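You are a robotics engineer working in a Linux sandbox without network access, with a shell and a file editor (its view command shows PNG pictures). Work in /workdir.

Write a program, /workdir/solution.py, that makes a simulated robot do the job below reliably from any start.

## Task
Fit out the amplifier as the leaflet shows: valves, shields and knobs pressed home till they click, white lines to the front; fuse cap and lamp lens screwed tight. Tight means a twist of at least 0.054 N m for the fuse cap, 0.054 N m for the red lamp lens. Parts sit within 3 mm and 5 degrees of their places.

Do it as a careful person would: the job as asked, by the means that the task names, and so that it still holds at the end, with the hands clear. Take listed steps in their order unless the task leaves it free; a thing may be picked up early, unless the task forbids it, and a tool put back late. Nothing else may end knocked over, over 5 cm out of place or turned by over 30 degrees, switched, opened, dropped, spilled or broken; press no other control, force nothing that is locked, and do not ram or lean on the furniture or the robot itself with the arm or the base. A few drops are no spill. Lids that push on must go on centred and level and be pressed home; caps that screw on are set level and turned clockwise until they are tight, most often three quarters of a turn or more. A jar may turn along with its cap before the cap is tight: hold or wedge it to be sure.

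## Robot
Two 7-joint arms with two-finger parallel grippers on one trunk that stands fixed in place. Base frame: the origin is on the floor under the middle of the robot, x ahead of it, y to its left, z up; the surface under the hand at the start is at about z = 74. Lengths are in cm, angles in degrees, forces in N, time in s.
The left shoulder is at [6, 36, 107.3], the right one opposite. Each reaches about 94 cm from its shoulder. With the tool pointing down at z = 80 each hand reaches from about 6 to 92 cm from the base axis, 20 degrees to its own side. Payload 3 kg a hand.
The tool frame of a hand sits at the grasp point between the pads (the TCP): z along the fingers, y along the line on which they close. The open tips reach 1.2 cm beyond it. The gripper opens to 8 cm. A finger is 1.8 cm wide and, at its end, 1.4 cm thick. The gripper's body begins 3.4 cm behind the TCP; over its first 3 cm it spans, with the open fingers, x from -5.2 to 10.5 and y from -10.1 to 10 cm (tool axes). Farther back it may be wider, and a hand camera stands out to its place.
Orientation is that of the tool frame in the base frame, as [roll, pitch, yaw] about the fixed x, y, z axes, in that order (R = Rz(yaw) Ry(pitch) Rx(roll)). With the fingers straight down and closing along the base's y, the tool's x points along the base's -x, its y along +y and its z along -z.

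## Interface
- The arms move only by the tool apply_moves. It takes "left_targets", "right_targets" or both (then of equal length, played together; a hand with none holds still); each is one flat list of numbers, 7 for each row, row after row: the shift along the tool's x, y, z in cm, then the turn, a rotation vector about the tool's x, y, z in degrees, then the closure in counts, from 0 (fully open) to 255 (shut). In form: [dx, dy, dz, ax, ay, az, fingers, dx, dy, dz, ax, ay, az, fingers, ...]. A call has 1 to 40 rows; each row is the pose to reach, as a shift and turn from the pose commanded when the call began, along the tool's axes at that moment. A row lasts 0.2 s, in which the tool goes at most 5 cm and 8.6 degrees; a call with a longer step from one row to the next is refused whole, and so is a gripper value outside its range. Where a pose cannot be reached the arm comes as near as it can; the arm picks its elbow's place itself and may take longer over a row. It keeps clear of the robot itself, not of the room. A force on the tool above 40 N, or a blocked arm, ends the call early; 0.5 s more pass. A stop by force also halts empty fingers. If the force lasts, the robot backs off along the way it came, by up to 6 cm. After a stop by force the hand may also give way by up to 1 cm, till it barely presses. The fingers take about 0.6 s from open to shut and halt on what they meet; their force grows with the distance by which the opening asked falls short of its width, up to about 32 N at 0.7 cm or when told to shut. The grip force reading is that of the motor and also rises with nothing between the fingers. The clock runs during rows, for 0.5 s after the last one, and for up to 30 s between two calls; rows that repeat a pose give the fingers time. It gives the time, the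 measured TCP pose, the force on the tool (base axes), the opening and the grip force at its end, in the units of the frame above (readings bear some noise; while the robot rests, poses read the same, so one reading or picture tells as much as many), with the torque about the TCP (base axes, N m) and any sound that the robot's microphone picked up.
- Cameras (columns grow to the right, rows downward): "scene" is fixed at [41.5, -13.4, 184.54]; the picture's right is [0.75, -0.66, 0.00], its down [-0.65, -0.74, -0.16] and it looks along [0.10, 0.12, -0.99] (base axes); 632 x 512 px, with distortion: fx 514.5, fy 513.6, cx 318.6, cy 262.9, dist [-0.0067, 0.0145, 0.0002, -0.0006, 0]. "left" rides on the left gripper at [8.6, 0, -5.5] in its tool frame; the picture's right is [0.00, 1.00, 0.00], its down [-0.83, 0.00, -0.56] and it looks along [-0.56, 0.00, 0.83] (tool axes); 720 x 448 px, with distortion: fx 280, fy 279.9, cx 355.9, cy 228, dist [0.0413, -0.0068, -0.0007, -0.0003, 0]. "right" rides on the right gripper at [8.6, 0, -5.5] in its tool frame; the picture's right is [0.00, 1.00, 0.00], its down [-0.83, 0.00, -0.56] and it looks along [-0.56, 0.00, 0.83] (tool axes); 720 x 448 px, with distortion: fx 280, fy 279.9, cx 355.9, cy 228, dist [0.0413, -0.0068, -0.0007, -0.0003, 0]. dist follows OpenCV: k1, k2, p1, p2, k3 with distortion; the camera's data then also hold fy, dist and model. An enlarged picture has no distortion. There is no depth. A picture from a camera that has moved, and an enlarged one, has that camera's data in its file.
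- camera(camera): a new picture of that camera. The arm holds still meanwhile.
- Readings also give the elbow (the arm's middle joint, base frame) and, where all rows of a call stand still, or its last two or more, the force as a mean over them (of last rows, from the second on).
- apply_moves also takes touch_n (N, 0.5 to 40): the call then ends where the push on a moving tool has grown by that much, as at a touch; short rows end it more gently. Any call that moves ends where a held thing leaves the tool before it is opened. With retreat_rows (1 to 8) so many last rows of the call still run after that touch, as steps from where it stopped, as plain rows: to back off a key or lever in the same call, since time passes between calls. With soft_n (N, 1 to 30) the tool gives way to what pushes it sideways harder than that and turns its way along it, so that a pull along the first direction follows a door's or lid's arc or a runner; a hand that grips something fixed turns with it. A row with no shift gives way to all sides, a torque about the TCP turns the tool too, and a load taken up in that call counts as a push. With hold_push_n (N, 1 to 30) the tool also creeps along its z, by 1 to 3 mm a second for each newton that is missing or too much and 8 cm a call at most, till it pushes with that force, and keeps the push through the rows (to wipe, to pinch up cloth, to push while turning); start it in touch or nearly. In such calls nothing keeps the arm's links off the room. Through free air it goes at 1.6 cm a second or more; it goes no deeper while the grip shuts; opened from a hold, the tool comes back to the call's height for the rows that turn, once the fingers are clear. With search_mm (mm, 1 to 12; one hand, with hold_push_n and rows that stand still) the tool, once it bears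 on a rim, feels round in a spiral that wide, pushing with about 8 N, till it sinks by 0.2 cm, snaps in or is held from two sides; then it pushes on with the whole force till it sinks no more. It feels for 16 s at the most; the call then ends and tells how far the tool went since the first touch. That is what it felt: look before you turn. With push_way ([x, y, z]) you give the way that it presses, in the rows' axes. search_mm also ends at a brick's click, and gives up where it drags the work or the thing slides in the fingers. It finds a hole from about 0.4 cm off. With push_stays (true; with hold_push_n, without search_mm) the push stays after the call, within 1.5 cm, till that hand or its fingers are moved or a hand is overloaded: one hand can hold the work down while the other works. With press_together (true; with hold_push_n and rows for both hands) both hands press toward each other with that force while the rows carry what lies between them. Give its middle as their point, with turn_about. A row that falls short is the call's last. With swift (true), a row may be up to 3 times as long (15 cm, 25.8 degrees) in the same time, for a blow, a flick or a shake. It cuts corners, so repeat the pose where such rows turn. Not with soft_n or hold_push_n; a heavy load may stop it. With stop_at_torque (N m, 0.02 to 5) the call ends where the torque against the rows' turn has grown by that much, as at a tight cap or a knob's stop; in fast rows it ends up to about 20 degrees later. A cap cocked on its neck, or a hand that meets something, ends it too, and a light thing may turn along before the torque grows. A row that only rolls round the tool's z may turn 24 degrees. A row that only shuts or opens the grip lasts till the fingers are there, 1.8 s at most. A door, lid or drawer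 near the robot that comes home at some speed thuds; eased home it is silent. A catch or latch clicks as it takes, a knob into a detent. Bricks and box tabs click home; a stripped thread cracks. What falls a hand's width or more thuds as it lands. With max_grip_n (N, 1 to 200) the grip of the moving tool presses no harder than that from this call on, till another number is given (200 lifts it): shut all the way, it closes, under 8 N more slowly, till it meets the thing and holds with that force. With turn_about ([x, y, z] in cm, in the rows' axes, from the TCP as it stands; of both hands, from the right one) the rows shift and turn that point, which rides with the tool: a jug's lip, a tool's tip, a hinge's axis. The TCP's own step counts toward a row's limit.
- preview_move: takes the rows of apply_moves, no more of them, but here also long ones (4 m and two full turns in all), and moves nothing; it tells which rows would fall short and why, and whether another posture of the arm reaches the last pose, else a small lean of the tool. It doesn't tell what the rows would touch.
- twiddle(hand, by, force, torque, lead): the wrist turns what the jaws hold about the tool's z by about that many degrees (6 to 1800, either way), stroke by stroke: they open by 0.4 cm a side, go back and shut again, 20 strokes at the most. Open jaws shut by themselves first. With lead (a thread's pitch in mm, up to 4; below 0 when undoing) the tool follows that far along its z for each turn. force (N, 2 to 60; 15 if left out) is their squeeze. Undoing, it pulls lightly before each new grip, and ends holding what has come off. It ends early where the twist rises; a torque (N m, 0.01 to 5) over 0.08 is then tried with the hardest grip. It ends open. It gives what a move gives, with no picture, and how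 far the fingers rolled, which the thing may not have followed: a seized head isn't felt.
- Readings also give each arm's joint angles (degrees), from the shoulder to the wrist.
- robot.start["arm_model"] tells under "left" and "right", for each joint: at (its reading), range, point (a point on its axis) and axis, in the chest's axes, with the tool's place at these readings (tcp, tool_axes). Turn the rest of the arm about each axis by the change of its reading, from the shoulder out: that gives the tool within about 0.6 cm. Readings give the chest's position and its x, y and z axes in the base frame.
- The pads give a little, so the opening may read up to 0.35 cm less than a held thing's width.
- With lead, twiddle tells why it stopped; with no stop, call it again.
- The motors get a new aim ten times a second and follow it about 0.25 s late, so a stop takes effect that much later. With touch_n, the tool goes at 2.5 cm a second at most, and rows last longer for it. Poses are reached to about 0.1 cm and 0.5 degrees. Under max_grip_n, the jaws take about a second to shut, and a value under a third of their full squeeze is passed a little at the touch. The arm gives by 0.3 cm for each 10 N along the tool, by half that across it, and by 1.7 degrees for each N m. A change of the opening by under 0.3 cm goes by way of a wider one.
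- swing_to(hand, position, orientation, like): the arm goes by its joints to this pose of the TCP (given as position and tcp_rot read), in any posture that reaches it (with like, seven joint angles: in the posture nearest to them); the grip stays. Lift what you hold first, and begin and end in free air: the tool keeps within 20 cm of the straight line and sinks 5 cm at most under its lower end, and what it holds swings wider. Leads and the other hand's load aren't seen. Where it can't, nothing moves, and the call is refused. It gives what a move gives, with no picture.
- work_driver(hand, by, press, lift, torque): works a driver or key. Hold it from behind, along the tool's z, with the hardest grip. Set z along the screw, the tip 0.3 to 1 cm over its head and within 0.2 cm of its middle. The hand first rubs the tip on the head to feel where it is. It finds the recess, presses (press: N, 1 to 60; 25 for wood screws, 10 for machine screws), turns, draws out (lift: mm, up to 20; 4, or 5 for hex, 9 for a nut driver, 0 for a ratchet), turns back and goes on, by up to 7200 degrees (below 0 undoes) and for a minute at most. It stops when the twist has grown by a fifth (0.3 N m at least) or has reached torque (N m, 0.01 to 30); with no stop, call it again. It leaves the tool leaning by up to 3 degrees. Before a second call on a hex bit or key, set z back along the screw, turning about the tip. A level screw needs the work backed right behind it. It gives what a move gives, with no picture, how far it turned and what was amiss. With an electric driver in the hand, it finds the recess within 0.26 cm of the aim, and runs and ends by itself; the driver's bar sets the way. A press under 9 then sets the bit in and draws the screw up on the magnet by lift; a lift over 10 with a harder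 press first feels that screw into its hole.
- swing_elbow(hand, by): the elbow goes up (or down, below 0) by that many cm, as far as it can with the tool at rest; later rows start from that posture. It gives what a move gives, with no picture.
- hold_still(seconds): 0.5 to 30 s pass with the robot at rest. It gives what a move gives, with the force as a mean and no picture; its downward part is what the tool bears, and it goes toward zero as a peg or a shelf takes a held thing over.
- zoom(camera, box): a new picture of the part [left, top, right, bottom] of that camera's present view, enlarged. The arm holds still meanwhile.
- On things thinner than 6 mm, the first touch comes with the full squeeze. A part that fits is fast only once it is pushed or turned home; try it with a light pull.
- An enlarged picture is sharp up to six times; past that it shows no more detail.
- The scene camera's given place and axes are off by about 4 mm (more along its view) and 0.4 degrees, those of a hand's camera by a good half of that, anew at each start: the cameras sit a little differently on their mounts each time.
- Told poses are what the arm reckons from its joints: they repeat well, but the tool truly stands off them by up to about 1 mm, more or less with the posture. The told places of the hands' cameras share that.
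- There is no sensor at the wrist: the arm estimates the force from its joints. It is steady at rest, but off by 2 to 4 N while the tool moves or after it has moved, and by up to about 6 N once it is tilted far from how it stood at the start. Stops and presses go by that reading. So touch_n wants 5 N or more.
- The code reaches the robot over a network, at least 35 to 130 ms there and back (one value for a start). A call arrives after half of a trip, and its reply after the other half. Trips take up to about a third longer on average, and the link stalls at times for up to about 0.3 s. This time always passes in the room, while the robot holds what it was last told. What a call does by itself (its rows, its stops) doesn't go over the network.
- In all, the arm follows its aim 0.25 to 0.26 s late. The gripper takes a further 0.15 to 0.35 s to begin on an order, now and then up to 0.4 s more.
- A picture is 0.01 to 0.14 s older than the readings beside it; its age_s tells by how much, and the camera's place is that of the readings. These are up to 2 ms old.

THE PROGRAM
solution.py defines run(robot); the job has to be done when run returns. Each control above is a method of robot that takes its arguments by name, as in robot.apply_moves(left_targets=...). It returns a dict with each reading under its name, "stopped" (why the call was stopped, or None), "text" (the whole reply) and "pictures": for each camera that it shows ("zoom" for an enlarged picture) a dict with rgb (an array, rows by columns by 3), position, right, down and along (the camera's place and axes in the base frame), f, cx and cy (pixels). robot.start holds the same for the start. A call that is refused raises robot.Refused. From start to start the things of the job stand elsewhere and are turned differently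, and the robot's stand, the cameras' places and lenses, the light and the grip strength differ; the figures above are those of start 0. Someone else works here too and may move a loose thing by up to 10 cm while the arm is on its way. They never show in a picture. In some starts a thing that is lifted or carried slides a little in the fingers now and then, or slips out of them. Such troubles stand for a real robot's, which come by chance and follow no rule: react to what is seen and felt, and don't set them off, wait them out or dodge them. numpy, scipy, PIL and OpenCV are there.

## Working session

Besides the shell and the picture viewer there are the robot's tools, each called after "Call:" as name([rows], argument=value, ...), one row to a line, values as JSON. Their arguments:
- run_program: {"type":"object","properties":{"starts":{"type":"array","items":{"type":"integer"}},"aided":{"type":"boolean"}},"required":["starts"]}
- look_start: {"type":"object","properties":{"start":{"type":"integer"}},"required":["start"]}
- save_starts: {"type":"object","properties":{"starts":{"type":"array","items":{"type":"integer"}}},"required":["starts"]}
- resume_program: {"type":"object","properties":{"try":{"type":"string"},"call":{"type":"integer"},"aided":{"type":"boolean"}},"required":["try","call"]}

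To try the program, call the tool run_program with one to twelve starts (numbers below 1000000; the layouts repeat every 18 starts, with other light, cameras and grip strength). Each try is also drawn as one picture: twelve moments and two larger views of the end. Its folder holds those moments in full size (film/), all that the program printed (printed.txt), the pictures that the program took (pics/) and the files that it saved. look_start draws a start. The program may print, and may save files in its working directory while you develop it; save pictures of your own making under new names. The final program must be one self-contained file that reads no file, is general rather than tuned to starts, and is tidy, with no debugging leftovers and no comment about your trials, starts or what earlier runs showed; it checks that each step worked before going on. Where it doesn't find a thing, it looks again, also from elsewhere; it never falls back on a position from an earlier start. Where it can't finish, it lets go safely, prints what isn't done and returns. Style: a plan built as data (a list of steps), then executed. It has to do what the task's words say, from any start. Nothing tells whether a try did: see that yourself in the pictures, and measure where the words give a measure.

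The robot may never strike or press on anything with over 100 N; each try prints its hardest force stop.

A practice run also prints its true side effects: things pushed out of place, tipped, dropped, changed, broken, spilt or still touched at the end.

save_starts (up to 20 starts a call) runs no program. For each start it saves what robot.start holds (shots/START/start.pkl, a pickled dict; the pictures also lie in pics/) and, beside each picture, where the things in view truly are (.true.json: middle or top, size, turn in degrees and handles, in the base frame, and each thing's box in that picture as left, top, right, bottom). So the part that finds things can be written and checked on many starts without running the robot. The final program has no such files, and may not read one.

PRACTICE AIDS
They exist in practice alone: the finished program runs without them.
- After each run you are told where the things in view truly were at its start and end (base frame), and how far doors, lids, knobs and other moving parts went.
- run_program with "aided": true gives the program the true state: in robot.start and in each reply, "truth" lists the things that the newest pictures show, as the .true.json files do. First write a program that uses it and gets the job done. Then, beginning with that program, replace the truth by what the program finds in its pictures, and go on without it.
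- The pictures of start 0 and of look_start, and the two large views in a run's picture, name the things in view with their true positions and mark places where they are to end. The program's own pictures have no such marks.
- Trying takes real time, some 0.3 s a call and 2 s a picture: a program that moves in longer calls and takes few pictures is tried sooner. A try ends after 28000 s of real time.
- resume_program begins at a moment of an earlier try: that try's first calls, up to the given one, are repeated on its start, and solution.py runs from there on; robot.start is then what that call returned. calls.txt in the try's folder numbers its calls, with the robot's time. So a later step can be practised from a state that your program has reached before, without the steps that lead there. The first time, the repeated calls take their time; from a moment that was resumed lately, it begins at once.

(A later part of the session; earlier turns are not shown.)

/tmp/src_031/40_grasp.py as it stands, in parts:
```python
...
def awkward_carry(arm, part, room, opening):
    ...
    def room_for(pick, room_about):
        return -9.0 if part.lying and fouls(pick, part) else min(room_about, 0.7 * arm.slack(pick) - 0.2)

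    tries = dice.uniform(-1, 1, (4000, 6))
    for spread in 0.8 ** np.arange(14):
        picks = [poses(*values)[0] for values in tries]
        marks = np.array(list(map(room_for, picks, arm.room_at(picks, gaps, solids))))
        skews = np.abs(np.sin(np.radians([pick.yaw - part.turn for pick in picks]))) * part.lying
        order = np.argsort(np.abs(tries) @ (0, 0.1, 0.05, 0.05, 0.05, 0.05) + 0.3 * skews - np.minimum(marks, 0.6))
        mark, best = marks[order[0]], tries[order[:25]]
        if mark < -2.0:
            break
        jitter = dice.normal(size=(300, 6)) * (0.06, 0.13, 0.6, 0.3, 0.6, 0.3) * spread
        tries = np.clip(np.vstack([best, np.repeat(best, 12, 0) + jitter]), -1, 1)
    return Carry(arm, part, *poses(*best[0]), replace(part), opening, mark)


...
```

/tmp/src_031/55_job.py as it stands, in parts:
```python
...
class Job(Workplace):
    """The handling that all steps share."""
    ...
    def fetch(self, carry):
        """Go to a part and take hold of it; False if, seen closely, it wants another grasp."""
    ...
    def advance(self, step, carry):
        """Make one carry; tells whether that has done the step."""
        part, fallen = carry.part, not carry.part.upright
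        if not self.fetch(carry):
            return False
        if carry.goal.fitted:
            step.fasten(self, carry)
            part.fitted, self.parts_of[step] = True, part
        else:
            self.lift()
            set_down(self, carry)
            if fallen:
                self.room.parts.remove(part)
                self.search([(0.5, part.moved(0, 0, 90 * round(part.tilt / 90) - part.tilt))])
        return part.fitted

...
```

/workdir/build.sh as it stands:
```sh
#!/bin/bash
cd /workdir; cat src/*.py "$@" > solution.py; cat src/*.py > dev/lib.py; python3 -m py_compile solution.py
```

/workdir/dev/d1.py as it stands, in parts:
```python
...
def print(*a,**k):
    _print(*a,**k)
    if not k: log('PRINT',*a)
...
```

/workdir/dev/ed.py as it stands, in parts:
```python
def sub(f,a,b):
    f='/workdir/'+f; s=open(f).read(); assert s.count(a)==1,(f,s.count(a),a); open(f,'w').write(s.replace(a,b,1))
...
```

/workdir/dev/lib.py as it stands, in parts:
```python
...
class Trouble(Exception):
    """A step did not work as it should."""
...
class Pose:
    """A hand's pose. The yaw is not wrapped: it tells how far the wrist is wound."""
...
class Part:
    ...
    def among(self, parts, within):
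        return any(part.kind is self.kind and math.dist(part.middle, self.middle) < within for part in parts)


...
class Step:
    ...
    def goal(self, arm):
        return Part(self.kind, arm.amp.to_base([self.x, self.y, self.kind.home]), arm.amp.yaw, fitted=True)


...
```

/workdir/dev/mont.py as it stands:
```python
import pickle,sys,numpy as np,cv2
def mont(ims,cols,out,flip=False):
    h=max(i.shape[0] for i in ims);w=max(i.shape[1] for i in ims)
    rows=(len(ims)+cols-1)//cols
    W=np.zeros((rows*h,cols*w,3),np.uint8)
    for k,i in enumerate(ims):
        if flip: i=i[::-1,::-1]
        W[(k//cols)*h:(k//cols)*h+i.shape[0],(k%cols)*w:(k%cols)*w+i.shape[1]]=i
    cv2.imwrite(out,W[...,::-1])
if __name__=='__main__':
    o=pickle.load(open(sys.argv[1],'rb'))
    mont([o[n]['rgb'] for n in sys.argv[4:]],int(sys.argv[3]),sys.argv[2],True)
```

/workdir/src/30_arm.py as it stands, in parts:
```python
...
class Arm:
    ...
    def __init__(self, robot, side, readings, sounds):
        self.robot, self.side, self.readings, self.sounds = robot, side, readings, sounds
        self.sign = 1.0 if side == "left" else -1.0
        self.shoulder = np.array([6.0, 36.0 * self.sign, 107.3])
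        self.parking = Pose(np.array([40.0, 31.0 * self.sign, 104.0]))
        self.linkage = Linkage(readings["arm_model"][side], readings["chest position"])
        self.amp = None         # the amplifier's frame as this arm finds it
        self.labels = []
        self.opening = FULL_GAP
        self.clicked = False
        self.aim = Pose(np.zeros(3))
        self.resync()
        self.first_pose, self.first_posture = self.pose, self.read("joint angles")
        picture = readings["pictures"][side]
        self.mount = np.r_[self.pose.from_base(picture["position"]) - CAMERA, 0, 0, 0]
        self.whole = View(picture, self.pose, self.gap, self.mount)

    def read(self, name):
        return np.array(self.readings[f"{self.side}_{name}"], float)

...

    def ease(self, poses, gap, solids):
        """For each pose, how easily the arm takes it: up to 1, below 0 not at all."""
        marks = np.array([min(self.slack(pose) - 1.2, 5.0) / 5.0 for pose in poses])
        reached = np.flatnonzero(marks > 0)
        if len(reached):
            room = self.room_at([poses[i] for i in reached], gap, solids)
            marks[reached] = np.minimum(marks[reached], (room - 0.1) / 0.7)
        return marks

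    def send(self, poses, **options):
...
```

```bash
cd /workdir/dev && python3 - <<'E'
from ed import *
sub('src/30_arm.py','''        self.clicked = False
        self.aim = Pose(np.zeros(3))''','''        self.clicked = False
        self.failed_grasps = []
        self.aim = Pose(np.zeros(3))''')
sub('src/30_arm.py','''    def ease(self, poses, gap, solids):''','''    def failures(self, poses):
        """For each pose, how many grasps like it have failed."""
        return np.array([sum(math.dist(pose.point, failed.point) < 1.5 and abs(pose.yaw - failed.yaw) < 25
                             and abs(pose.lean - failed.lean) < 12 for failed in self.failed_grasps)
                         for pose in poses])

    def ease(self, poses, gap, solids):''')
sub('src/30_arm.py','''(room - 0.1) / 0.7)
        return marks
''','''(room - 0.1) / 0.7)
        return marks - 0.5 * self.failures(poses)
''')
sub('src/40_grasp.py','''        order = np.argsort(np.abs(tries) @ (0, 0.1, 0.05, 0.05, 0.05, 0.05) + 0.3 * skews - np.minimum(marks, 0.6))
''','''        flaws = np.abs(tries) @ (0, 0.1, 0.05, 0.05, 0.05, 0.05) + 0.3 * skews + 0.15 * arm.failures(picks)
        order = np.argsort(flaws - np.minimum(marks, 0.6))
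''')
sub('src/55_job.py','''        if not self.fetch(carry):
            return False
        if carry.goal.fitted:''','''        try:
            if not self.fetch(carry):
                return False
        except Trouble:
            if not part.among([carry.goal], 3.0):
                carry.arm.failed_grasps.append(carry.pick)
            raise
        carry.arm.failed_grasps.clear()
        if carry.goal.fitted:''')
E
cd .. && ./build.sh dev/d1.py && cat > dev/x16.py <<'E'

# mock only: every first two attempts at a grasp fail
_th=Job.take_hold; CNT=[0]
def take_hold(j,c,p):
    if not c.part.among([c.goal],3) and not c.part.fitted:
        CNT[0]+=1
        if CNT[0]%3: raise Trouble('injected')
    _th(j,c,p)
Job.take_hold=take_hold; LIMIT[0]=9000
E
./build.sh dev/d1.py dev/x16.py && export OMP_NUM_THREADS=1 OPENBLAS_NUM_THREADS=1 && (FAST=1 timeout 400 python3 dev/mock.py 0 > /tmp/m1.txt 2>&1 & FAST=1 timeout 400 python3 dev/mock.py 8 > /tmp/m2.txt 2>&1; wait); grep -v injected /tmp/m1.txt /tmp/m2.txt; grep FETCH /tmp/mock0/log.txt | sed -E 's/ +/ /g; s/tilt 0>0//' | cut -c1-130 | tail -52
```

```text
/tmp/m1.txt:All parts are fitted.
/tmp/m1.txt:0 clock 6427 {'swings': 86, 'wall': 16.1, 'over': {}} MB 361
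/tmp/m2.txt:All parts are fitted.
/tmp/m2.txt:8 clock 5940 {'swings': 60, 'wall': 20.0, 'over': {'r7': 2}} MB 349
840 FETCH shield right m2.3 [ 74.5 -28.1 74. ] turn 0 yaw 25>-35 lean 0 roll 0 open 3.8  -> [65.4 7.6 79.8] t=1380
870 FETCH shield right m2.2 [ 82.2 -23.1 74. ] turn 0 yaw 10>35 lean 10 roll 0 open 3.8  -> [65.4 2.2 79.8] t=1421
935 FETCH shield right m2.2 [ 82.2 -23.1 74. ] turn 0 yaw 180>-35 lean -10 roll 0 open 3.8  -> [65.4 2.2 79.8] t=1535
998 FETCH shield right m2.1 [ 82.2 -23.1 74. ] turn 0 yaw -15>35 lean 10 roll 0 open 3.8  -> [65.4 2.2 79.8] t=1645
1029 FETCH power valve left m2.3 [63.04 32.38 74.4 ] turn 27 yaw 27>0 lean 0 roll 0 open 3.9  -> [65.4 -3.7 79.7] t=1692
1095 FETCH power valve left m2.3 [69.28 35.56 74.4 ] turn 27 yaw 27>0 lean 0 roll 0 open 3.9  -> [65.4 -3.7 79.7] t=1805
1155 FETCH power valve left m2.3 [63. 32.4 74.4] turn 27 yaw 2>-25 lean 0 roll 0 open 3.9  -> [65.4 -3.7 79.7] t=1908
1189 FETCH power valve left m2.3 [69.3 35.6 74.4] turn 27 yaw -8>-35 lean 0 roll 0 open 3.9  -> [65.4 -9.4 79.7] t=1949
1251 FETCH power valve left m2.3 [69.3 35.6 74.4] turn 27 yaw 62>35 lean 0 roll 0 open 3.9  -> [65.4 -9.4 79.7] t=2057
1308 FETCH power valve left m2.3 [69.3 35.6 74.4] turn 27 yaw -33>-60 lean 0 roll 0 open 3.9  -> [65.4 -9.4 79.7] t=2154
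1342 FETCH rectifier left m2.1 [56.81 29.2 74.4 ] turn 27 yaw -38>-65 lean 10 roll 0 open 3.9  -> [ 65.4 -15.1 79.7] t=2199
1406 FETCH rectifier left m1.8 [56.8 29.2 74.4] turn 27 yaw -83>-110 lean 15 roll 0 open 3.9  -> [ 65.4 -15.1 79.7] t=2306
1468 FETCH rectifier left m1.8 [56.8 29.2 74.4] turn 27 yaw -28>-55 lean 5 roll 0 open 3.9  -> [ 65.4 -15.1 79.7] t=2415
1502 FETCH fuse left m1.8 [56.86 22.49 74.3 ] turn 27 yaw 67>40 lean 0 roll 0 open 1.5  -> [ 59.1 -15.2 80.3] t=2459
1566 FETCH fuse left m1.8 [56.8 22.5 74.3] turn 27 yaw -23>40 lean 0 roll 0 open 1.5  -> [ 59.1 -15.2 80.3] t=2566
1626 FETCH fuse left m1.8 [56.8 22.5 74.3] turn 27 yaw -48>40 lean 0 roll 0 open 1.5  -> [ 59.1 -15.2 80.3] t=2670
1663 FETCH fuse cap right m1.6 [ 92.6 -26.7 74. ] turn 0 yaw 53>38 lean 34 roll 3 open 8.0  -> [ 72. -43. 74.] t=2724
1725 FETCH fuse cap right m1.6 [ 92.6 -26.7 74. ] turn 0 yaw 41>36 lean 34 roll 4 open 8.0  -> [ 72. -43. 74.] t=2840
1785 FETCH fuse cap right m1.7 [ 92.6 -26.7 74. ] turn 0 yaw 56>36 lean 32 roll 5 open 8.0  -> [ 72. -43. 74.] t=2948
1815 FETCH fuse cap right m2.1 [ 72. -43. 74.] turn -20 yaw -20>40 lean 15 roll 0 open 2.7  -> [ 59.1 -15.2 81.2] t=2985
1880 FETCH fuse cap right m2.1 [ 72.1 -42.93 74. ] turn -20 yaw -50>40 lean 15 roll 0 open 2.7  -> [ 59.1 -15.2 81.2] t=3095
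1946 FETCH fuse cap right m2.1 [ 72.1 -42.93 74. ] turn -20 yaw 10>40 lean 15 roll 0 open 2.7  -> [ 59.1 -15.2 81.2] t=3213
2073 FETCH lamp lens right m1.8 [ 78.2 -12. 74. ] turn 0 yaw 14>-1 lean -9 roll -5 open 8.0  -> [ 72. -43. 74.] t=3483
2134 FETCH lamp lens right m1.8 [ 78.2 -12. 74. ] turn 0 yaw 14>-1 lean -8 roll -5 open 8.0  -> [ 72. -43. 74.] t=3589
2195 FETCH lamp lens right m1.9 [ 78.2 -12. 74. ] turn 0 yaw 15>-0 lean -7 roll -5 open 8.0  -> [ 72. -43. 74.] t=3699
2225 FETCH lamp lens right m1.3 [ 72. -43. 74.] turn -15 yaw -15>5 lean 20 roll 0 open 2.6  -> [ 59.1 -10.5 80. ] t=3737
2286 FETCH lamp lens right m1.3 [ 71.97 -43. 74. ] turn -15 yaw -40>5 lean 20 roll 0 open 2.6  -> [ 59.1 -10.5 80. ] t=3839
2348 FETCH lamp lens right m1.3 [ 71.97 -43. 74. ] turn -15 yaw 15>5 lean 20 roll 0 open 2.6  -> [ 59.1 -10.5 80. ] t=3948
2643 FETCH knob right m2.0 [ 45.7 -24.3 74. ] turn 115 yaw 75>-40 lean 0 roll 0 open 3.0  -> [59.1 13. 79.9] t=4340
2707 FETCH knob right m2.0 [ 51.9 -25.1 74. ] turn 19 yaw 179>160 lean 0 roll 0 open 3.0  -> [59.1 13. 79.9] t=4448
2773 FETCH knob right m2.0 [ 45.7 -24.3 74. ] turn 115 yaw -50>195 lean 0 roll 0 open 3.0  -> [59.1 13. 79.9] t=4563
2817 FETCH knob right m2.1 [ 51.9 -25.1 74. ] turn 19 yaw 194>175 lean 0 roll 0 open 3.0  -> [59.1 8.3 79.9] t=4627
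2880 FETCH knob right m2.0 [ 51.9 -25.1 74. ] turn 19 yaw 19>0 lean 10 roll 0 open 3.0  -> [59.1 8.3 79.9] t=4742
2945 FETCH knob right m2.0 [ 60. -26.4 74. ] turn 33 yaw 38>5 lean 10 roll 0 open 3.0  -> [59.1 8.3 79.9] t=4858
2985 FETCH knob right m2.1 [ 51.9 -25.1 74. ] turn 19 yaw 194>175 lean 0 roll 0 open 3.0  -> [59.1 3.6 79.9] t=4906
3052 FETCH knob right m2.0 [ 51.9 -25.1 74. ] turn 19 yaw 19>0 lean 10 roll 0 open 3.0  -> [59.1 3.6 79.9] t=5026
3116 FETCH knob right m1.9 [ 51.9 -25.1 74. ] turn 19 yaw 194>175 lean 0 roll 0 open 3.0  -> [59.1 3.6 79.9] t=5136
3154 FETCH knob right m1.7 [ 61.3 -21.5 74. ] turn -3 yaw 54>72 lean 31 roll -1 open 8.0  -> [ 44. -43. 74.] t=5180
3216 FETCH knob right m1.7 [ 65.3 -21.7 74. ] turn 32 yaw -68>0 lean -40 roll 0 open 3.0  -> [ 44. -43. 74.] t=5284
3278 FETCH knob right m1.8 [ 61.3 -21.5 74. ] turn -3 yaw 69>77 lean 22 roll 5 open 8.0  -> [ 44. -43. 74.] t=5392
3308 FETCH knob right m1.9 [ 44. -43. 74.] turn 5 yaw 15>10 lean 5 roll 0 open 3.0  -> [59.1 -1.1 79.9] t=5427
3370 FETCH knob right m1.9 [ 44.01 -42.94 74. ] turn 168 yaw 168>0 lean 15 roll 0 open 3.0  -> [59.1 -1.1 79.9] t=5541
3430 FETCH knob right m1.9 [ 44.01 -42.94 74. ] turn 168 yaw -2>190 lean -10 roll 0 open 3.0  -> [59.1 -1.1 79.9] t=5645
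3470 FETCH knob right m2.1 [ 65.3 -21.7 74. ] turn 32 yaw 82>80 lean 15 roll 0 open 3.0  -> [ 44. -43. 74.] t=5701
3531 FETCH knob right m1.9 [ 65.3 -21.7 74. ] turn 32 yaw 72>70 lean 30 roll 0 open 3.0  -> [ 44. -43. 74.] t=5804
3594 FETCH knob right m1.9 [ 65.3 -21.7 74. ] turn 32 yaw 97>70 lean 30 roll 0 open 3.0  -> [ 44. -43. 74.] t=5910
3613 FETCH knob right m1.8 [ 44. -43. 74.] turn 5 yaw -10>-15 lean 5 roll 0 open 3.0  -> [59.1 -5.8 79.9] t=5935
3673 FETCH knob right m1.4 [ 44. -43. 74.] turn 5 yaw -10>-15 lean 5 roll 0 open 3.0  -> [59.1 -5.8 79.9] t=6037
3735 FETCH knob right m2.2 [ 44. -43. 74.] turn 5 yaw 15>0 lean -5 roll 0 open 3.0  -> [ 54. -43. 74.] t=6143
3754 FETCH knob right m1.8 [ 54. -43. 74.] turn -10 yaw -25>-15 lean 10 roll 0 open 3.0  -> [59.1 -5.8 79.9] t=6168
3817 FETCH knob right m1.8 [ 54. -43. 74.] turn -10 yaw 5>15 lean 10 roll 0 open 3.0  -> [59.1 -5.8 79.9] t=6271
3878 FETCH knob right m1.8 [ 54. -43. 74.] turn -10 yaw -25>-15 lean 10 roll 0 open 3.0  -> [59.1 -5.8 79.9] t=6376
```

```bash
cd /workdir && ./build.sh && export OMP_NUM_THREADS=1 OPENBLAS_NUM_THREADS=1 && awk 'length>120' solution.py | wc -l; wc solution.py; grep -n -i "trial\|debug\|open(\|pickle\|truth\|layout\|todo" solution.py; (FAST=1 timeout 300 python3 dev/mock.py 12 0.1 5 2>&1 | tail -12 & timeout 300 python3 dev/mock.py 3 2>&1 | tail -3; wait); cp solution.py /workdir/dev/clean_034.py
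```

```text
0
 2110 12020 99649 solution.py
All parts are fitted.
3 clock 1296 {'swings': 5, 'wall': 21.6, 'over': {}} MB 319
Trouble with the shield: the left hand was held up (slip).
   [mock drop rectifier [-11.9  14.7   1.6] 251 90.0 ]
Trouble with the rectifier: the left hand was held up (slip).
Trouble with the rectifier: none can be reached.
Trouble with the rectifier: none can be reached.
Trouble with the rectifier: none can be reached.
Trouble with the rectifier: none can be reached.
Trouble with the rectifier: none can be reached.
Trouble with the rectifier: none can be reached.
Stopped: the rectifier could not be fitted.
Not done: rectifier, fuse, fuse cap, lamp lens, knob, knob, knob, knob, knob
12 clock 1384 {'swings': 17, 'wall': 22.6, 'over': {}} MB 269
```

Call:
run_program(starts=[66,67,68,69,70,71,72,73,74,75])

```text
start 66: the program ran to its end; ended at 1785 s after 1183 calls; force stops 0; side effects: none; picture: runs/034_start66/film.png
truly, at the start (base frame, cm): fuse middle [51.0, 39.4, 75.9], turned -98.0 degrees; small preamp valve middle [55.2, 38.8, 77.7], turned -98.0 degrees; valve shield middle [69.7, -18.3, 76.9], turned -63.0 degrees; small preamp valve middle [62.1, 37.9, 77.7], turned -98.0 degrees; valve shield middle [88.6, -19.5, 76.9], turned -119.0 degrees; small preamp valve middle [69.1, 37.0, 77.7], turned -98.0 degrees; valve shield middle [88.6, -26.3, 76.9], turned -67.0 degrees; black power valve middle [61.7, 44.0, 79.5], turned -98.0 degrees; black power valve middle [68.7, 43.1, 79.5], turned -98.0 degrees; red rectifier valve middle [54.8, 45.0, 78.7], turned -98.0 degrees; cream knob middle [52.7, -6.0, 74.8], turned -21.0 degrees; cream knob middle [55.3, -21.0, 74.8], turned -93.0 degrees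; cream knob middle [57.2, -25.3, 74.8], turned -120.0 degrees; cream knob middle [50.9, -13.3, 74.8], turned -105.0 degrees; cream knob middle [62.9, -18.5, 74.8], turned -74.0 degrees; fuse cap middle [52.0, -0.1, 75.0], turned -69.0 degrees
truly, at the end (base frame, cm): fuse middle [59.1, -5.2, 81.2], turned 104.0 degrees; small preamp valve middle [65.4, 23.0, 82.4], turned -91.0 degrees; valve shield middle [65.4, 23.0, 82.7], turned 172.0 degrees; small preamp valve middle [65.4, 17.6, 82.4], turned -89.0 degrees; valve shield middle [65.4, 12.2, 82.7], turned -13.0 degrees; small preamp valve middle [65.4, 12.2, 82.4], turned -90.0 degrees; valve shield middle [65.4, 17.6, 82.7], turned 23.0 degrees; black power valve middle [65.5, 6.3, 84.8], turned -90.0 degrees; black power valve middle [65.4, 0.6, 84.8], turned -91.0 degrees; red rectifier valve middle [65.5, -5.1, 84.1], turned -90.0 degrees; cream knob middle [59.1, 23.0, 80.7], turned -89.0 degrees; cream knob middle [59.1, 8.9, 80.7], turned -89.0 degrees; cream knob middle [59.1, 4.2, 80.7], turned -89.0 degrees; cream knob middle [59.1, 13.6, 80.7], turned -91.0 degrees; cream knob middle [59.1, 18.3, 80.7], turned -89.0 degrees; fuse cap middle [59.1, -5.2, 82.2], turned -29.0 degrees
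All parts are fitted.

start 67: the program ran to its end; ended at 2668 s after 1577 calls; force stops 0; side effects: none; picture: runs/034_start67/film.png
truly, at the start (base frame, cm): fuse middle [57.9, 17.0, 75.9], turned -82.0 degrees; small preamp valve middle [62.1, 17.6, 77.7], turned -82.0 degrees; valve shield middle [71.5, -29.9, 76.9], turned -76.0 degrees; small preamp valve middle [69.0, 18.6, 77.7], turned -82.0 degrees; valve shield middle [81.2, -31.5, 76.9], turned -125.0 degrees; small preamp valve middle [75.9, 19.6, 77.7], turned -82.0 degrees; valve shield middle [78.1, -37.3, 76.9], turned -63.0 degrees; black power valve middle [67.0, 24.4, 79.5], turned -82.0 degrees; black power valve middle [73.9, 25.4, 79.5], turned -82.0 degrees; red rectifier valve middle [60.0, 23.4, 78.7], turned -82.0 degrees; cream knob middle [54.5, -27.8, 74.8], turned -116.0 degrees; cream knob middle [58.9, -38.3, 74.8], turned -77.0 degrees; cream knob middle [57.9, -34.1, 74.8], turned 89.0 degrees; cream knob middle [75.8, -31.3, 74.8], turned -87.0 degrees; cream knob middle [59.6, -28.1, 74.8], turned -104.0 degrees; fuse cap middle [44.7, -18.9, 75.0], turned 39.0 degrees
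truly, at the end (base frame, cm): small preamp valve middle [65.4, 8.0, 82.4], turned -91.0 degrees; valve shield middle [65.4, 8.0, 82.7], turned -52.0 degrees; small preamp valve middle [65.4, 2.6, 82.4], turned -90.0 degrees; valve shield middle [65.4, -2.8, 82.7], turned 159.0 degrees; small preamp valve middle [65.4, -2.8, 82.4], turned -89.0 degrees; valve shield middle [65.4, 2.6, 82.7], turned -6.0 degrees; black power valve middle [65.5, -8.7, 84.8], turned -90.0 degrees; black power valve middle [65.4, -14.4, 84.8], turned -90.0 degrees; red rectifier valve middle [65.4, -20.1, 84.0], turned -88.0 degrees; cream knob middle [59.1, -1.4, 80.7], turned -89.0 degrees; cream knob middle [59.1, 3.3, 80.7], turned -90.0 degrees; cream knob middle [59.1, 8.0, 80.7], turned -90.0 degrees; cream knob middle [59.1, -6.1, 80.7], turned -90.0 degrees; cream knob middle [59.1, -10.8, 80.7], turned -90.0 degrees; fuse cap middle [59.1, -20.2, 82.2], turned 129.0 degrees; red lamp lens middle [59.1, -15.5, 81.0], turned -83.0 degrees
Trouble with the knob: the right hand was held up (stopped in row 14 (right hand): the held thing left the tool; the commanded pose is now the measured one).
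Trouble with the knob: the right hand was held up (stopped in row 25 (right hand): the held thing left the tool; the commanded pose is now the measured one).
Trouble with the knob: the fingers did not close on it.
All parts are fitted.

start 68: the program ran to its end; ended at 3264 s after 1929 calls; force stops 2, the hardest at 42 N; side effects: none; picture: runs/034_start68/film.png
truly, at the start (base frame, cm): fuse middle [53.3, 22.5, 75.9], turned -55.0 degrees; small preamp valve middle [56.7, 24.9, 77.7], turned -55.0 degrees; valve shield middle [75.7, -22.0, 76.9], turned -76.0 degrees; small preamp valve middle [62.5, 29.0, 77.7], turned -55.0 degrees; valve shield middle [65.7, -35.8, 76.9], turned -62.0 degrees; small preamp valve middle [68.2, 33.0, 77.7], turned -55.0 degrees; valve shield middle [72.1, -32.2, 76.9], turned -72.0 degrees; black power valve middle [58.0, 33.2, 79.5], turned -55.0 degrees; black power valve middle [63.8, 37.2, 79.5], turned -55.0 degrees; red rectifier valve middle [52.3, 29.2, 78.7], turned -55.0 degrees; cream knob middle [57.5, -22.3, 74.8], turned -93.0 degrees; cream knob middle [52.8, -30.2, 74.8], turned -102.0 degrees; cream knob middle [59.5, -28.8, 74.8], turned 134.0 degrees; cream knob middle [69.8, -25.0, 74.8], turned -71.0 degrees; cream knob middle [64.9, -29.9, 74.8], turned -166.0 degrees; fuse cap middle [89.2, -20.7, 75.0], turned 159.0 degrees
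truly, at the end (base frame, cm): fuse middle [59.1, -15.2, 81.2], turned -19.0 degrees; small preamp valve middle [65.4, 13.0, 82.3], turned -90.0 degrees; valve shield middle [65.4, 2.2, 82.7], turned -85.0 degrees; small preamp valve middle [65.4, 7.6, 82.4], turned -90.0 degrees; valve shield middle [65.4, 7.6, 82.7], turned 29.0 degrees; small preamp valve middle [65.4, 2.2, 82.3], turned -90.0 degrees; valve shield middle [65.4, 13.0, 82.7], turned 14.0 degrees; black power valve middle [65.5, -3.7, 84.8], turned -90.0 degrees; black power valve middle [65.4, -9.4, 84.8], turned -90.0 degrees; red rectifier valve middle [65.5, -15.1, 84.0], turned -89.0 degrees; cream knob middle [59.1, -1.1, 80.7], turned -90.0 degrees; cream knob middle [59.1, 13.0, 80.7], turned -92.0 degrees; cream knob middle [59.1, 8.3, 80.7], turned -91.0 degrees; cream knob middle [59.1, -5.8, 80.7], turned -90.0 degrees; cream knob middle [59.1, 3.6, 80.7], turned -90.0 degrees; fuse cap middle [59.1, -15.2, 82.2], turned 145.0 degrees
Trouble with the shield: the right hand was held up (stopped in row 10 (right hand): the held thing left the tool; the commanded pose is now the measured one).
Trouble with the power valve: it slipped out of the fingers.
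All parts are fitted.

start 69: the program ran to its end; ended at 2167 s after 1428 calls; force stops 0; side effects: none; picture: runs/034_start69/film.png
truly, at the start (base frame, cm): fuse middle [55.8, 19.1, 75.9], turned -79.0 degrees; small preamp valve middle [60.0, 19.9, 77.7], turned -79.0 degrees; valve shield middle [86.2, -29.4, 76.9], turned -68.0 degrees; small preamp valve middle [66.8, 21.3, 77.7], turned -79.0 degrees; valve shield middle [84.3, -36.9, 76.9], turned -118.0 degrees; small preamp valve middle [73.7, 22.6, 77.7], turned -79.0 degrees; valve shield middle [77.9, -30.8, 76.9], turned -127.0 degrees; black power valve middle [64.5, 26.9, 79.5], turned -79.0 degrees; black power valve middle [71.4, 28.3, 79.5], turned -79.0 degrees; red rectifier valve middle [57.6, 25.6, 78.7], turned -79.0 degrees; cream knob middle [48.9, -21.3, 74.8], turned -61.0 degrees; cream knob middle [53.4, -38.6, 74.8], turned -111.0 degrees; cream knob middle [50.3, -30.3, 74.8], turned -68.0 degrees; cream knob middle [69.8, -33.2, 74.8], turned 107.0 degrees; cream knob middle [60.2, -30.8, 74.8], turned -106.0 degrees; fuse cap middle [78.7, -37.0, 75.0], turned -2.0 degrees
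truly, at the end (base frame, cm): fuse middle [59.0, -20.2, 81.2], turned 93.0 degrees; small preamp valve middle [65.4, 8.0, 82.4], turned -93.0 degrees; valve shield middle [65.4, -2.8, 82.7], turned -28.0 degrees; small preamp valve middle [65.4, 2.6, 82.4], turned -89.0 degrees; valve shield middle [65.4, 2.6, 82.7], turned -83.0 degrees; small preamp valve middle [65.4, -2.8, 82.4], turned -89.0 degrees; valve shield middle [65.4, 8.0, 82.7], turned -116.0 degrees; black power valve middle [65.5, -8.7, 84.8], turned -91.0 degrees; black power valve middle [65.5, -14.4, 84.8], turned -89.0 degrees; red rectifier valve middle [65.5, -20.1, 84.1], turned -90.0 degrees; cream knob middle [59.1, 8.0, 80.7], turned -93.0 degrees; cream knob middle [59.1, 3.3, 80.7], turned -90.0 degrees; cream knob middle [59.1, -1.4, 80.7], turned -91.0 degrees; cream knob middle [59.1, -6.1, 80.7], turned -91.0 degrees; cream knob middle [59.1, -10.8, 80.7], turned -90.0 degrees; fuse cap middle [59.1, -20.2, 82.2], turned 40.0 degrees
Looking again: the sockets or the fingers are not seen clearly.
All parts are fitted.

start 70: the program ran to its end; ended at 1922 s after 1218 calls; force stops 0; side effects: none; picture: runs/034_start70/film.png
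truly, at the start (base frame, cm): fuse middle [59.3, 26.3, 75.9], turned -80.0 degrees; small preamp valve middle [63.4, 27.1, 77.7], turned -80.0 degrees; valve shield middle [81.3, -13.4, 76.9], turned -94.0 degrees; small preamp valve middle [70.3, 28.3, 77.7], turned -80.0 degrees; valve shield middle [82.7, -25.3, 76.9], turned -86.0 degrees; small preamp valve middle [77.2, 29.5, 77.7], turned -80.0 degrees; valve shield middle [75.0, -38.1, 76.9], turned -82.0 degrees; black power valve middle [68.1, 34.0, 79.5], turned -80.0 degrees; black power valve middle [75.0, 35.2, 79.5], turned -80.0 degrees; red rectifier valve middle [61.2, 32.8, 78.7], turned -80.0 degrees; cream knob middle [58.3, -21.0, 74.8], turned -97.0 degrees; cream knob middle [70.5, -36.5, 74.8], turned -109.0 degrees; cream knob middle [60.8, -39.5, 74.8], turned -94.0 degrees; cream knob middle [67.5, -21.5, 74.8], turned -71.0 degrees; cream knob middle [64.6, -29.9, 74.8], turned -49.0 degrees; fuse cap middle [82.3, -36.7, 75.0], turned -68.0 degrees
truly, at the end (base frame, cm): fuse middle [59.1, -15.2, 81.2], turned -35.0 degrees; valve shield middle [65.4, 2.2, 82.7], turned -165.0 degrees; valve shield middle [65.4, 7.6, 82.7], turned -50.0 degrees; valve shield middle [65.4, 13.0, 82.7], turned 128.0 degrees; black power valve middle [65.4, -3.7, 84.8], turned -90.0 degrees; black power valve middle [65.4, -9.4, 84.8], turned -91.0 degrees; red rectifier valve middle [65.4, -15.1, 84.0], turned -89.0 degrees; cream knob middle [59.1, -1.1, 80.7], turned -90.0 degrees; cream knob middle [59.1, 8.3, 80.7], turned -90.0 degrees; cream knob middle [59.1, 3.6, 80.7], turned -90.0 degrees; cream knob middle [59.1, -5.8, 80.7], turned -90.0 degrees; cream knob middle [59.1, 13.0,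 80.7], turned -92.0 degrees; fuse cap middle [59.1, -15.2, 82.2], turned -46.0 degrees; red lamp lens middle [59.1, -10.5, 81.0], turned -105.0 degrees; red jack plug middle [61.2, -43.3, 74.7], turned -90.0 degrees; red jack plug middle [61.2, -47.7, 74.7], turned -90.0 degrees
All parts are fitted.

start 71: the program ran to its end; ended at 1933 s after 1273 calls; force stops 0; side effects: none; picture: runs/034_start71/film.png
truly, at the start (base frame, cm): fuse middle [58.2, 26.2, 75.9], turned -76.0 degrees; small preamp valve middle [62.2, 27.2, 77.7], turned -76.0 degrees; valve shield middle [80.7, -25.8, 76.9], turned 97.0 degrees; small preamp valve middle [69.0, 28.9, 77.7], turned -76.0 degrees; valve shield middle [71.4, -33.3, 76.9], turned -95.0 degrees; small preamp valve middle [75.8, 30.7, 77.7], turned -76.0 degrees; valve shield middle [69.1, -39.0, 76.9], turned -110.0 degrees; black power valve middle [66.4, 34.5, 79.5], turned -76.0 degrees; black power valve middle [73.1, 36.2, 79.5], turned -76.0 degrees; red rectifier valve middle [59.6, 32.7, 78.7], turned -76.0 degrees; cream knob middle [50.2, -14.0, 74.8], turned -113.0 degrees; cream knob middle [49.4, -30.2, 74.8], turned -33.0 degrees; cream knob middle [59.7, -27.4, 74.8], turned 7.0 degrees; cream knob middle [57.5, -22.6, 74.8], turned -120.0 degrees; cream knob middle [65.8, -30.8, 74.8], turned -85.0 degrees; fuse cap middle [83.8, -33.3, 75.0], turned 130.0 degrees
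truly, at the end (base frame, cm): small preamp valve middle [65.4, 13.0, 82.3], turned -92.0 degrees; valve shield middle [65.4, 13.0, 82.7], turned 127.0 degrees; small preamp valve middle [65.4, 7.6, 82.4], turned -90.0 degrees; valve shield middle [65.4, 7.6, 82.7], turned -149.0 degrees; small preamp valve middle [65.4, 2.2, 82.4], turned -90.0 degrees; valve shield middle [65.4, 2.2, 82.7], turned -164.0 degrees; black power valve middle [65.5, -3.7, 84.8], turned -90.0 degrees; black power valve middle [65.4, -9.4, 84.8], turned -91.0 degrees; red rectifier valve middle [65.4, -15.1, 84.0], turned -90.0 degrees; cream knob middle [59.1, -1.1, 80.7], turned -91.0 degrees; cream knob middle [59.1, 3.6, 80.7], turned -90.0 degrees; cream knob middle [59.1, 13.0, 80.7], turned -92.0 degrees; cream knob middle [59.1, -5.8, 80.7], turned -91.0 degrees; cream knob middle [59.1, 8.3, 80.7], turned -90.0 degrees; fuse cap middle [59.1, -15.2, 82.2], turned -177.0 degrees; red lamp lens middle [59.1, -10.5, 81.0], turned -164.0 degrees
Trouble with the fuse cap: it is not where it was seen.
All parts are fitted.

start 72: the program ran to its end; ended at 2251 s after 1422 calls; force stops 0; side effects: none; picture: runs/034_start72/film.png
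truly, at the start (base frame, cm): fuse middle [56.8, 22.5, 75.9], turned -63.0 degrees; small preamp valve middle [60.6, 24.4, 77.7], turned -63.0 degrees; valve shield middle [82.2, -23.1, 76.9], turned -94.0 degrees; small preamp valve middle [66.8, 27.6, 77.7], turned -63.0 degrees; valve shield middle [72.0, -21.9, 76.9], turned -81.0 degrees; small preamp valve middle [73.0, 30.8, 77.7], turned -63.0 degrees; valve shield middle [74.5, -28.1, 76.9], turned -112.0 degrees; black power valve middle [63.0, 32.4, 79.5], turned -63.0 degrees; black power valve middle [69.3, 35.6, 79.5], turned -63.0 degrees; red rectifier valve middle [56.8, 29.2, 78.7], turned -63.0 degrees; cream knob middle [61.3, -21.5, 74.8], turned -93.0 degrees; cream knob middle [45.7, -24.3, 74.8], turned 25.0 degrees; cream knob middle [51.9, -25.1, 74.8], turned -71.0 degrees; cream knob middle [60.0, -26.4, 74.8], turned -57.0 degrees; cream knob middle [65.3, -21.7, 74.8], turned -58.0 degrees; fuse cap middle [92.6, -26.7, 75.0], turned -88.0 degrees
truly, at the end (base frame, cm): small preamp valve middle [65.4, 13.0, 82.3], turned -91.0 degrees; valve shield middle [65.4, 2.2, 82.7], turned -58.0 degrees; small preamp valve middle [65.4, 7.6, 82.4], turned -90.0 degrees; valve shield middle [65.4, 7.6, 82.7], turned -86.0 degrees; small preamp valve middle [65.4, 2.2, 82.4], turned -89.0 degrees; valve shield middle [65.4, 13.0, 82.7], turned 88.0 degrees; black power valve middle [65.4, -3.7, 84.8], turned -90.0 degrees; black power valve middle [65.4, -9.4, 84.8], turned -91.0 degrees; red rectifier valve middle [65.4, -15.1, 84.0], turned -89.0 degrees; cream knob middle [59.1, -1.1, 80.7], turned -90.0 degrees; cream knob middle [59.1, 8.3, 80.7], turned -89.0 degrees; cream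 knob middle [59.1, 13.0, 80.7], turned -88.0 degrees; cream knob middle [59.1, 3.6, 80.7], turned -89.0 degrees; cream knob middle [59.1, -5.8, 80.7], turned -89.0 degrees; fuse cap middle [59.1, -15.2, 82.2], turned -122.0 degrees; red lamp lens middle [59.1, -10.5, 81.0], turned -172.0 degrees
Trouble with the lamp lens: it is not where it was seen.
All parts are fitted.

start 73: the program ran to its end; ended at 1809 s after 1193 calls; force stops 0; side effects: none; picture: runs/034_start73/film.png
truly, at the start (base frame, cm): fuse middle [62.6, 30.7, 75.9], turned -119.0 degrees; small preamp valve middle [66.3, 28.7, 77.7], turned -119.0 degrees; valve shield middle [79.1, -25.8, 76.9], turned -109.0 degrees; small preamp valve middle [72.4, 25.3, 77.7], turned -119.0 degrees; valve shield middle [71.0, -23.6, 76.9], turned 17.0 degrees; small preamp valve middle [78.5, 21.9, 77.7], turned -119.0 degrees; valve shield middle [87.2, -32.2, 76.9], turned -90.0 degrees; black power valve middle [74.3, 31.1, 79.5], turned -119.0 degrees; black power valve middle [80.4, 27.7, 79.5], turned -119.0 degrees; red rectifier valve middle [68.1, 34.5, 78.7], turned -119.0 degrees; cream knob middle [58.8, -25.5, 74.8], turned -107.0 degrees; cream knob middle [50.8, -29.0, 74.8], turned -115.0 degrees; cream knob middle [69.8, -39.7, 74.8], turned 96.0 degrees; cream knob middle [60.3, -21.1, 74.8], turned -85.0 degrees; cream knob middle [59.9, -29.3, 74.8], turned -90.0 degrees; fuse cap middle [65.2, -31.6, 75.0], turned 70.0 degrees
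truly, at the end (base frame, cm): valve shield middle [65.4, 13.0, 82.7], turned -19.0 degrees; valve shield middle [65.4, 7.6, 82.7], turned 84.0 degrees; valve shield middle [65.4, 2.2, 82.7], turned -9.0 degrees; black power valve middle [65.5, -3.7, 84.8], turned -90.0 degrees; black power valve middle [65.5, -9.4, 84.8], turned -89.0 degrees; red rectifier valve middle [65.4, -15.1, 84.0], turned -90.0 degrees; cream knob middle [59.1, -1.1, 80.7], turned -90.0 degrees; cream knob middle [59.1, 8.3, 80.7], turned -91.0 degrees; cream knob middle [59.1, 3.6, 80.7], turned -91.0 degrees; cream knob middle [59.1, -5.8, 80.7], turned -90.0 degrees; cream knob middle [59.1, 13.0, 80.7], turned -92.0 degrees; fuse cap middle [59.1, -15.2, 82.2], turned 114.0 degrees; red lamp lens middle [59.1, -10.5, 81.0], turned 53.0 degrees; red jack plug middle [61.2, -43.3, 74.7], turned -90.0 degrees; red jack plug middle [61.2, -47.7, 74.7], turned -90.0 degrees; yellow jack plug middle [61.2, -51.8, 74.7], turned -90.0 degrees
All parts are fitted.

start 74: the program ran to its end; ended at 2119 s after 1359 calls; force stops 0; side effects: none; picture: runs/034_start74/film.png
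truly, at the start (base frame, cm): fuse middle [64.6, 27.6, 75.9], turned -71.0 degrees; small preamp valve middle [68.6, 28.9, 77.7], turned -71.0 degrees; valve shield middle [72.5, -18.7, 76.9], turned -107.0 degrees; small preamp valve middle [75.2, 31.2, 77.7], turned -71.0 degrees; valve shield middle [78.6, -24.0, 76.9], turned -110.0 degrees; small preamp valve middle [81.9, 33.4, 77.7], turned -71.0 degrees; valve shield middle [83.7, -32.4, 76.9], turned -88.0 degrees; black power valve middle [72.2, 36.5, 79.5], turned -71.0 degrees; black power valve middle [78.8, 38.7, 79.5], turned -71.0 degrees; red rectifier valve middle [65.5, 34.2, 78.7], turned -71.0 degrees; cream knob middle [54.2, -17.9, 74.8], turned -114.0 degrees; cream knob middle [55.1, -21.9, 74.8], turned -88.0 degrees; cream knob middle [61.9, -24.9, 74.8], turned -100.0 degrees; cream knob middle [58.6, -17.7, 74.8], turned 82.0 degrees; cream knob middle [67.9, -21.1, 74.8], turned -106.0 degrees; fuse cap middle [48.5, -11.0, 75.0], turned -121.0 degrees
truly, at the end (base frame, cm): small preamp valve middle [65.4, 18.0, 82.4], turned -90.0 degrees; valve shield middle [65.4, 12.6, 82.7], turned 143.0 degrees; small preamp valve middle [65.4, 12.6, 82.4], turned -90.0 degrees; valve shield middle [65.4, 18.0, 82.7], turned -61.0 degrees; small preamp valve middle [65.4, 7.2, 82.3], turned -90.0 degrees; valve shield middle [65.4, 7.2, 82.7], turned -53.0 degrees; black power valve middle [65.4, 1.3, 84.8], turned -90.0 degrees; black power valve middle [65.6, -4.4, 84.9], turned -91.0 degrees; red rectifier valve middle [65.5, -10.1, 84.0], turned -90.0 degrees; cream knob middle [59.1, 8.6, 80.7], turned -90.0 degrees; cream knob middle [59.1, -0.8, 80.7], turned -90.0 degrees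; cream knob middle [59.1, 13.3, 80.7], turned -90.0 degrees; cream knob middle [59.1, 18.0, 80.7], turned -92.0 degrees; cream knob middle [59.1, 3.9, 80.7], turned -90.0 degrees; fuse cap middle [59.1, -10.2, 82.2], turned -77.0 degrees; red lamp lens middle [59.1, -5.5, 81.0], turned 141.0 degrees
Trouble with the knob: it is not where it was seen.
All parts are fitted.

start 75: the program ran to its end; ended at 1708 s after 1138 calls; force stops 0; side effects: none; picture: runs/034_start75/film.png
truly, at the start (base frame, cm): fuse middle [67.0, 36.3, 75.9], turned -112.0 degrees; small preamp valve middle [70.8, 34.7, 77.7], turned -112.0 degrees; valve shield middle [84.8, -16.8, 76.9], turned -90.0 degrees; small preamp valve middle [77.3, 32.1, 77.7], turned -112.0 degrees; valve shield middle [81.7, -26.9, 76.9], turned -73.0 degrees; small preamp valve middle [83.8, 29.4, 77.7], turned -112.0 degrees; valve shield middle [85.5, -32.6, 76.9], turned -115.0 degrees; black power valve middle [78.5, 38.1, 79.5], turned -112.0 degrees; black power valve middle [85.0, 35.4, 79.5], turned -112.0 degrees; red rectifier valve middle [72.0, 40.7, 78.7], turned -112.0 degrees; cream knob middle [74.3, -24.0, 74.8], turned -118.0 degrees; cream knob middle [55.1, -16.2, 74.8], turned -114.0 degrees; cream knob middle [52.9, -21.5, 74.8], turned -97.0 degrees; cream knob middle [69.0, -18.9, 74.8], turned -46.0 degrees; cream knob middle [67.6, -29.3, 74.8], turned -59.0 degrees; fuse cap middle [67.0, -24.2, 75.0], turned 111.0 degrees
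truly, at the end (base frame, cm): small preamp valve middle [70.4, 18.0, 82.3], turned -91.0 degrees; valve shield middle [70.4, 7.2, 82.7], turned -40.0 degrees; small preamp valve middle [70.4, 12.6, 82.3], turned -89.0 degrees; valve shield middle [70.4, 12.6, 82.7], turned -8.0 degrees; small preamp valve middle [70.4, 7.2, 82.4], turned -89.0 degrees; valve shield middle [70.4, 18.0, 82.7], turned -54.0 degrees; black power valve middle [70.4, 1.3, 84.8], turned -90.0 degrees; black power valve middle [70.4, -4.4, 84.8], turned -89.0 degrees; red rectifier valve middle [70.3, -10.1, 84.0], turned -90.0 degrees; cream knob middle [64.1, 13.3, 80.7], turned -89.0 degrees; cream knob middle [64.1, 8.6, 80.7], turned -90.0 degrees; cream knob middle [64.1, 18.0, 80.7], turned -91.0 degrees; cream knob middle [64.1, -0.8, 80.7], turned -89.0 degrees; cream knob middle [64.1, 3.9, 80.7], turned -90.0 degrees; fuse cap middle [64.1, -10.2, 82.2], turned 131.0 degrees; red lamp lens middle [64.1, -5.5, 81.0], turned -113.0 degrees
All parts are fitted.
```

```bash
cd /workdir; ls runs/034_start68 runs/034_start68/film; ls runs/034_start68/pics | wc -l; ls runs/034_start68/pics | tail -12; cat runs/034_start68/printed.txt; grep -v "apply_moves$\|hold_still$\|zoom$\|camera$\|swing_to$" runs/034_start68/calls.txt | head
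```

```text
runs/034_start68:
calls.txt
film
film.png
pics
printed.txt
solution.py

runs/034_start68/film:
00_0s.png
01_79s.png
02_133s.png
03_283s.png
04_558s.png
05_790s.png
06_1098s.png
07_1361s.png
08_1879s.png
09_2564s.png
10_2843s.png
11_3264s.png
316
979_zoom.json
979_zoom.png
982_zoom.json
982_zoom.png
988_zoom.json
988_zoom.png
992_zoom.json
992_zoom.png
995_zoom.json
995_zoom.png
998_zoom.json
998_zoom.png
Trouble with the shield: the right hand was held up (stopped in row 10 (right hand): the held thing left the tool; the commanded pose is now the measured one).
Trouble with the power valve: it slipped out of the fingers.
All parts are fitted.
```

View /workdir/runs/034_start68/film.png

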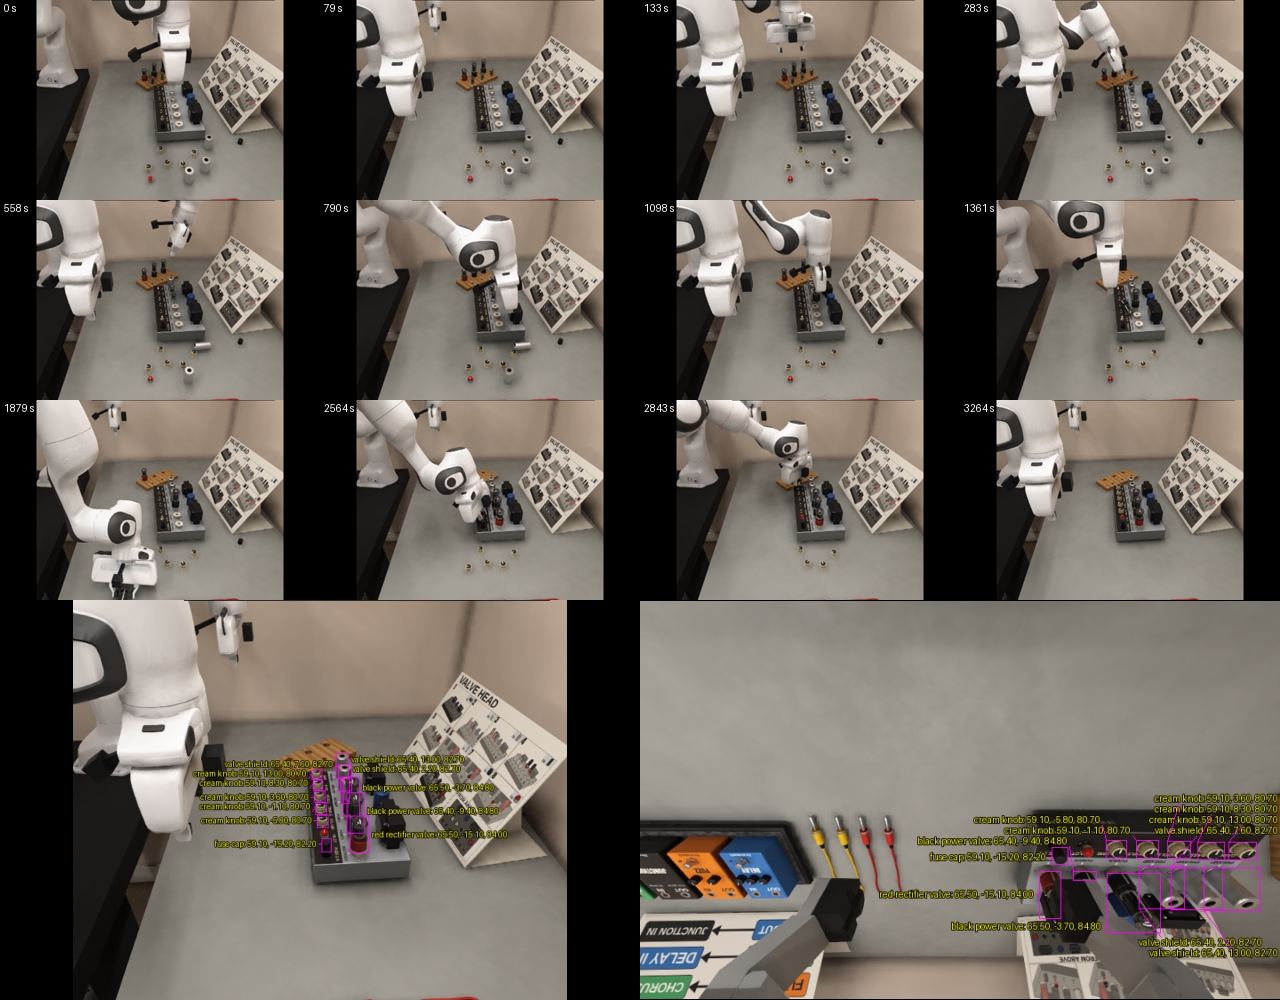

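```bash
cd /workdir && python3 - <<'E'
import glob,json,cv2,numpy as np,sys
sys.path.insert(0,'dev')
from mont import mont
ims=[]
for s in (66,68,69,70,71,73):
    fs=sorted(glob.glob(f'runs/034_start{s}/pics/*_zoom.png'),key=lambda f:int(f.split('/')[-1].split('_')[0]))
    f=fs[-1]; im=cv2.imread(f)[:,:,::-1][::-1,::-1].astype(float)
    im=np.clip(im/np.percentile(im,85)*150,0,255).astype(np.uint8); im=cv2.resize(im,(576,358),interpolation=cv2.INTER_AREA).copy()
    cv2.putText(im,f'{s} '+f.split('/')[-1],(3,14),0,.5,(0,255,0),1); ims.append(im)
print(open(f.replace('.png','.json')).read()[:600])
mont(ims,3,'/workdir/v/a.png')
E
```

```text
{"position": [52.21, -5.77, 100.13], "right": [-0.0059, 1.0, -0.0028], "down": [0.87, 0.0064, 0.4931], "along": [0.4931, 0.0005, -0.87], "f": 1475.1, "cx": 351.3, "cy": 468.8, "age_s": 0.1}
```

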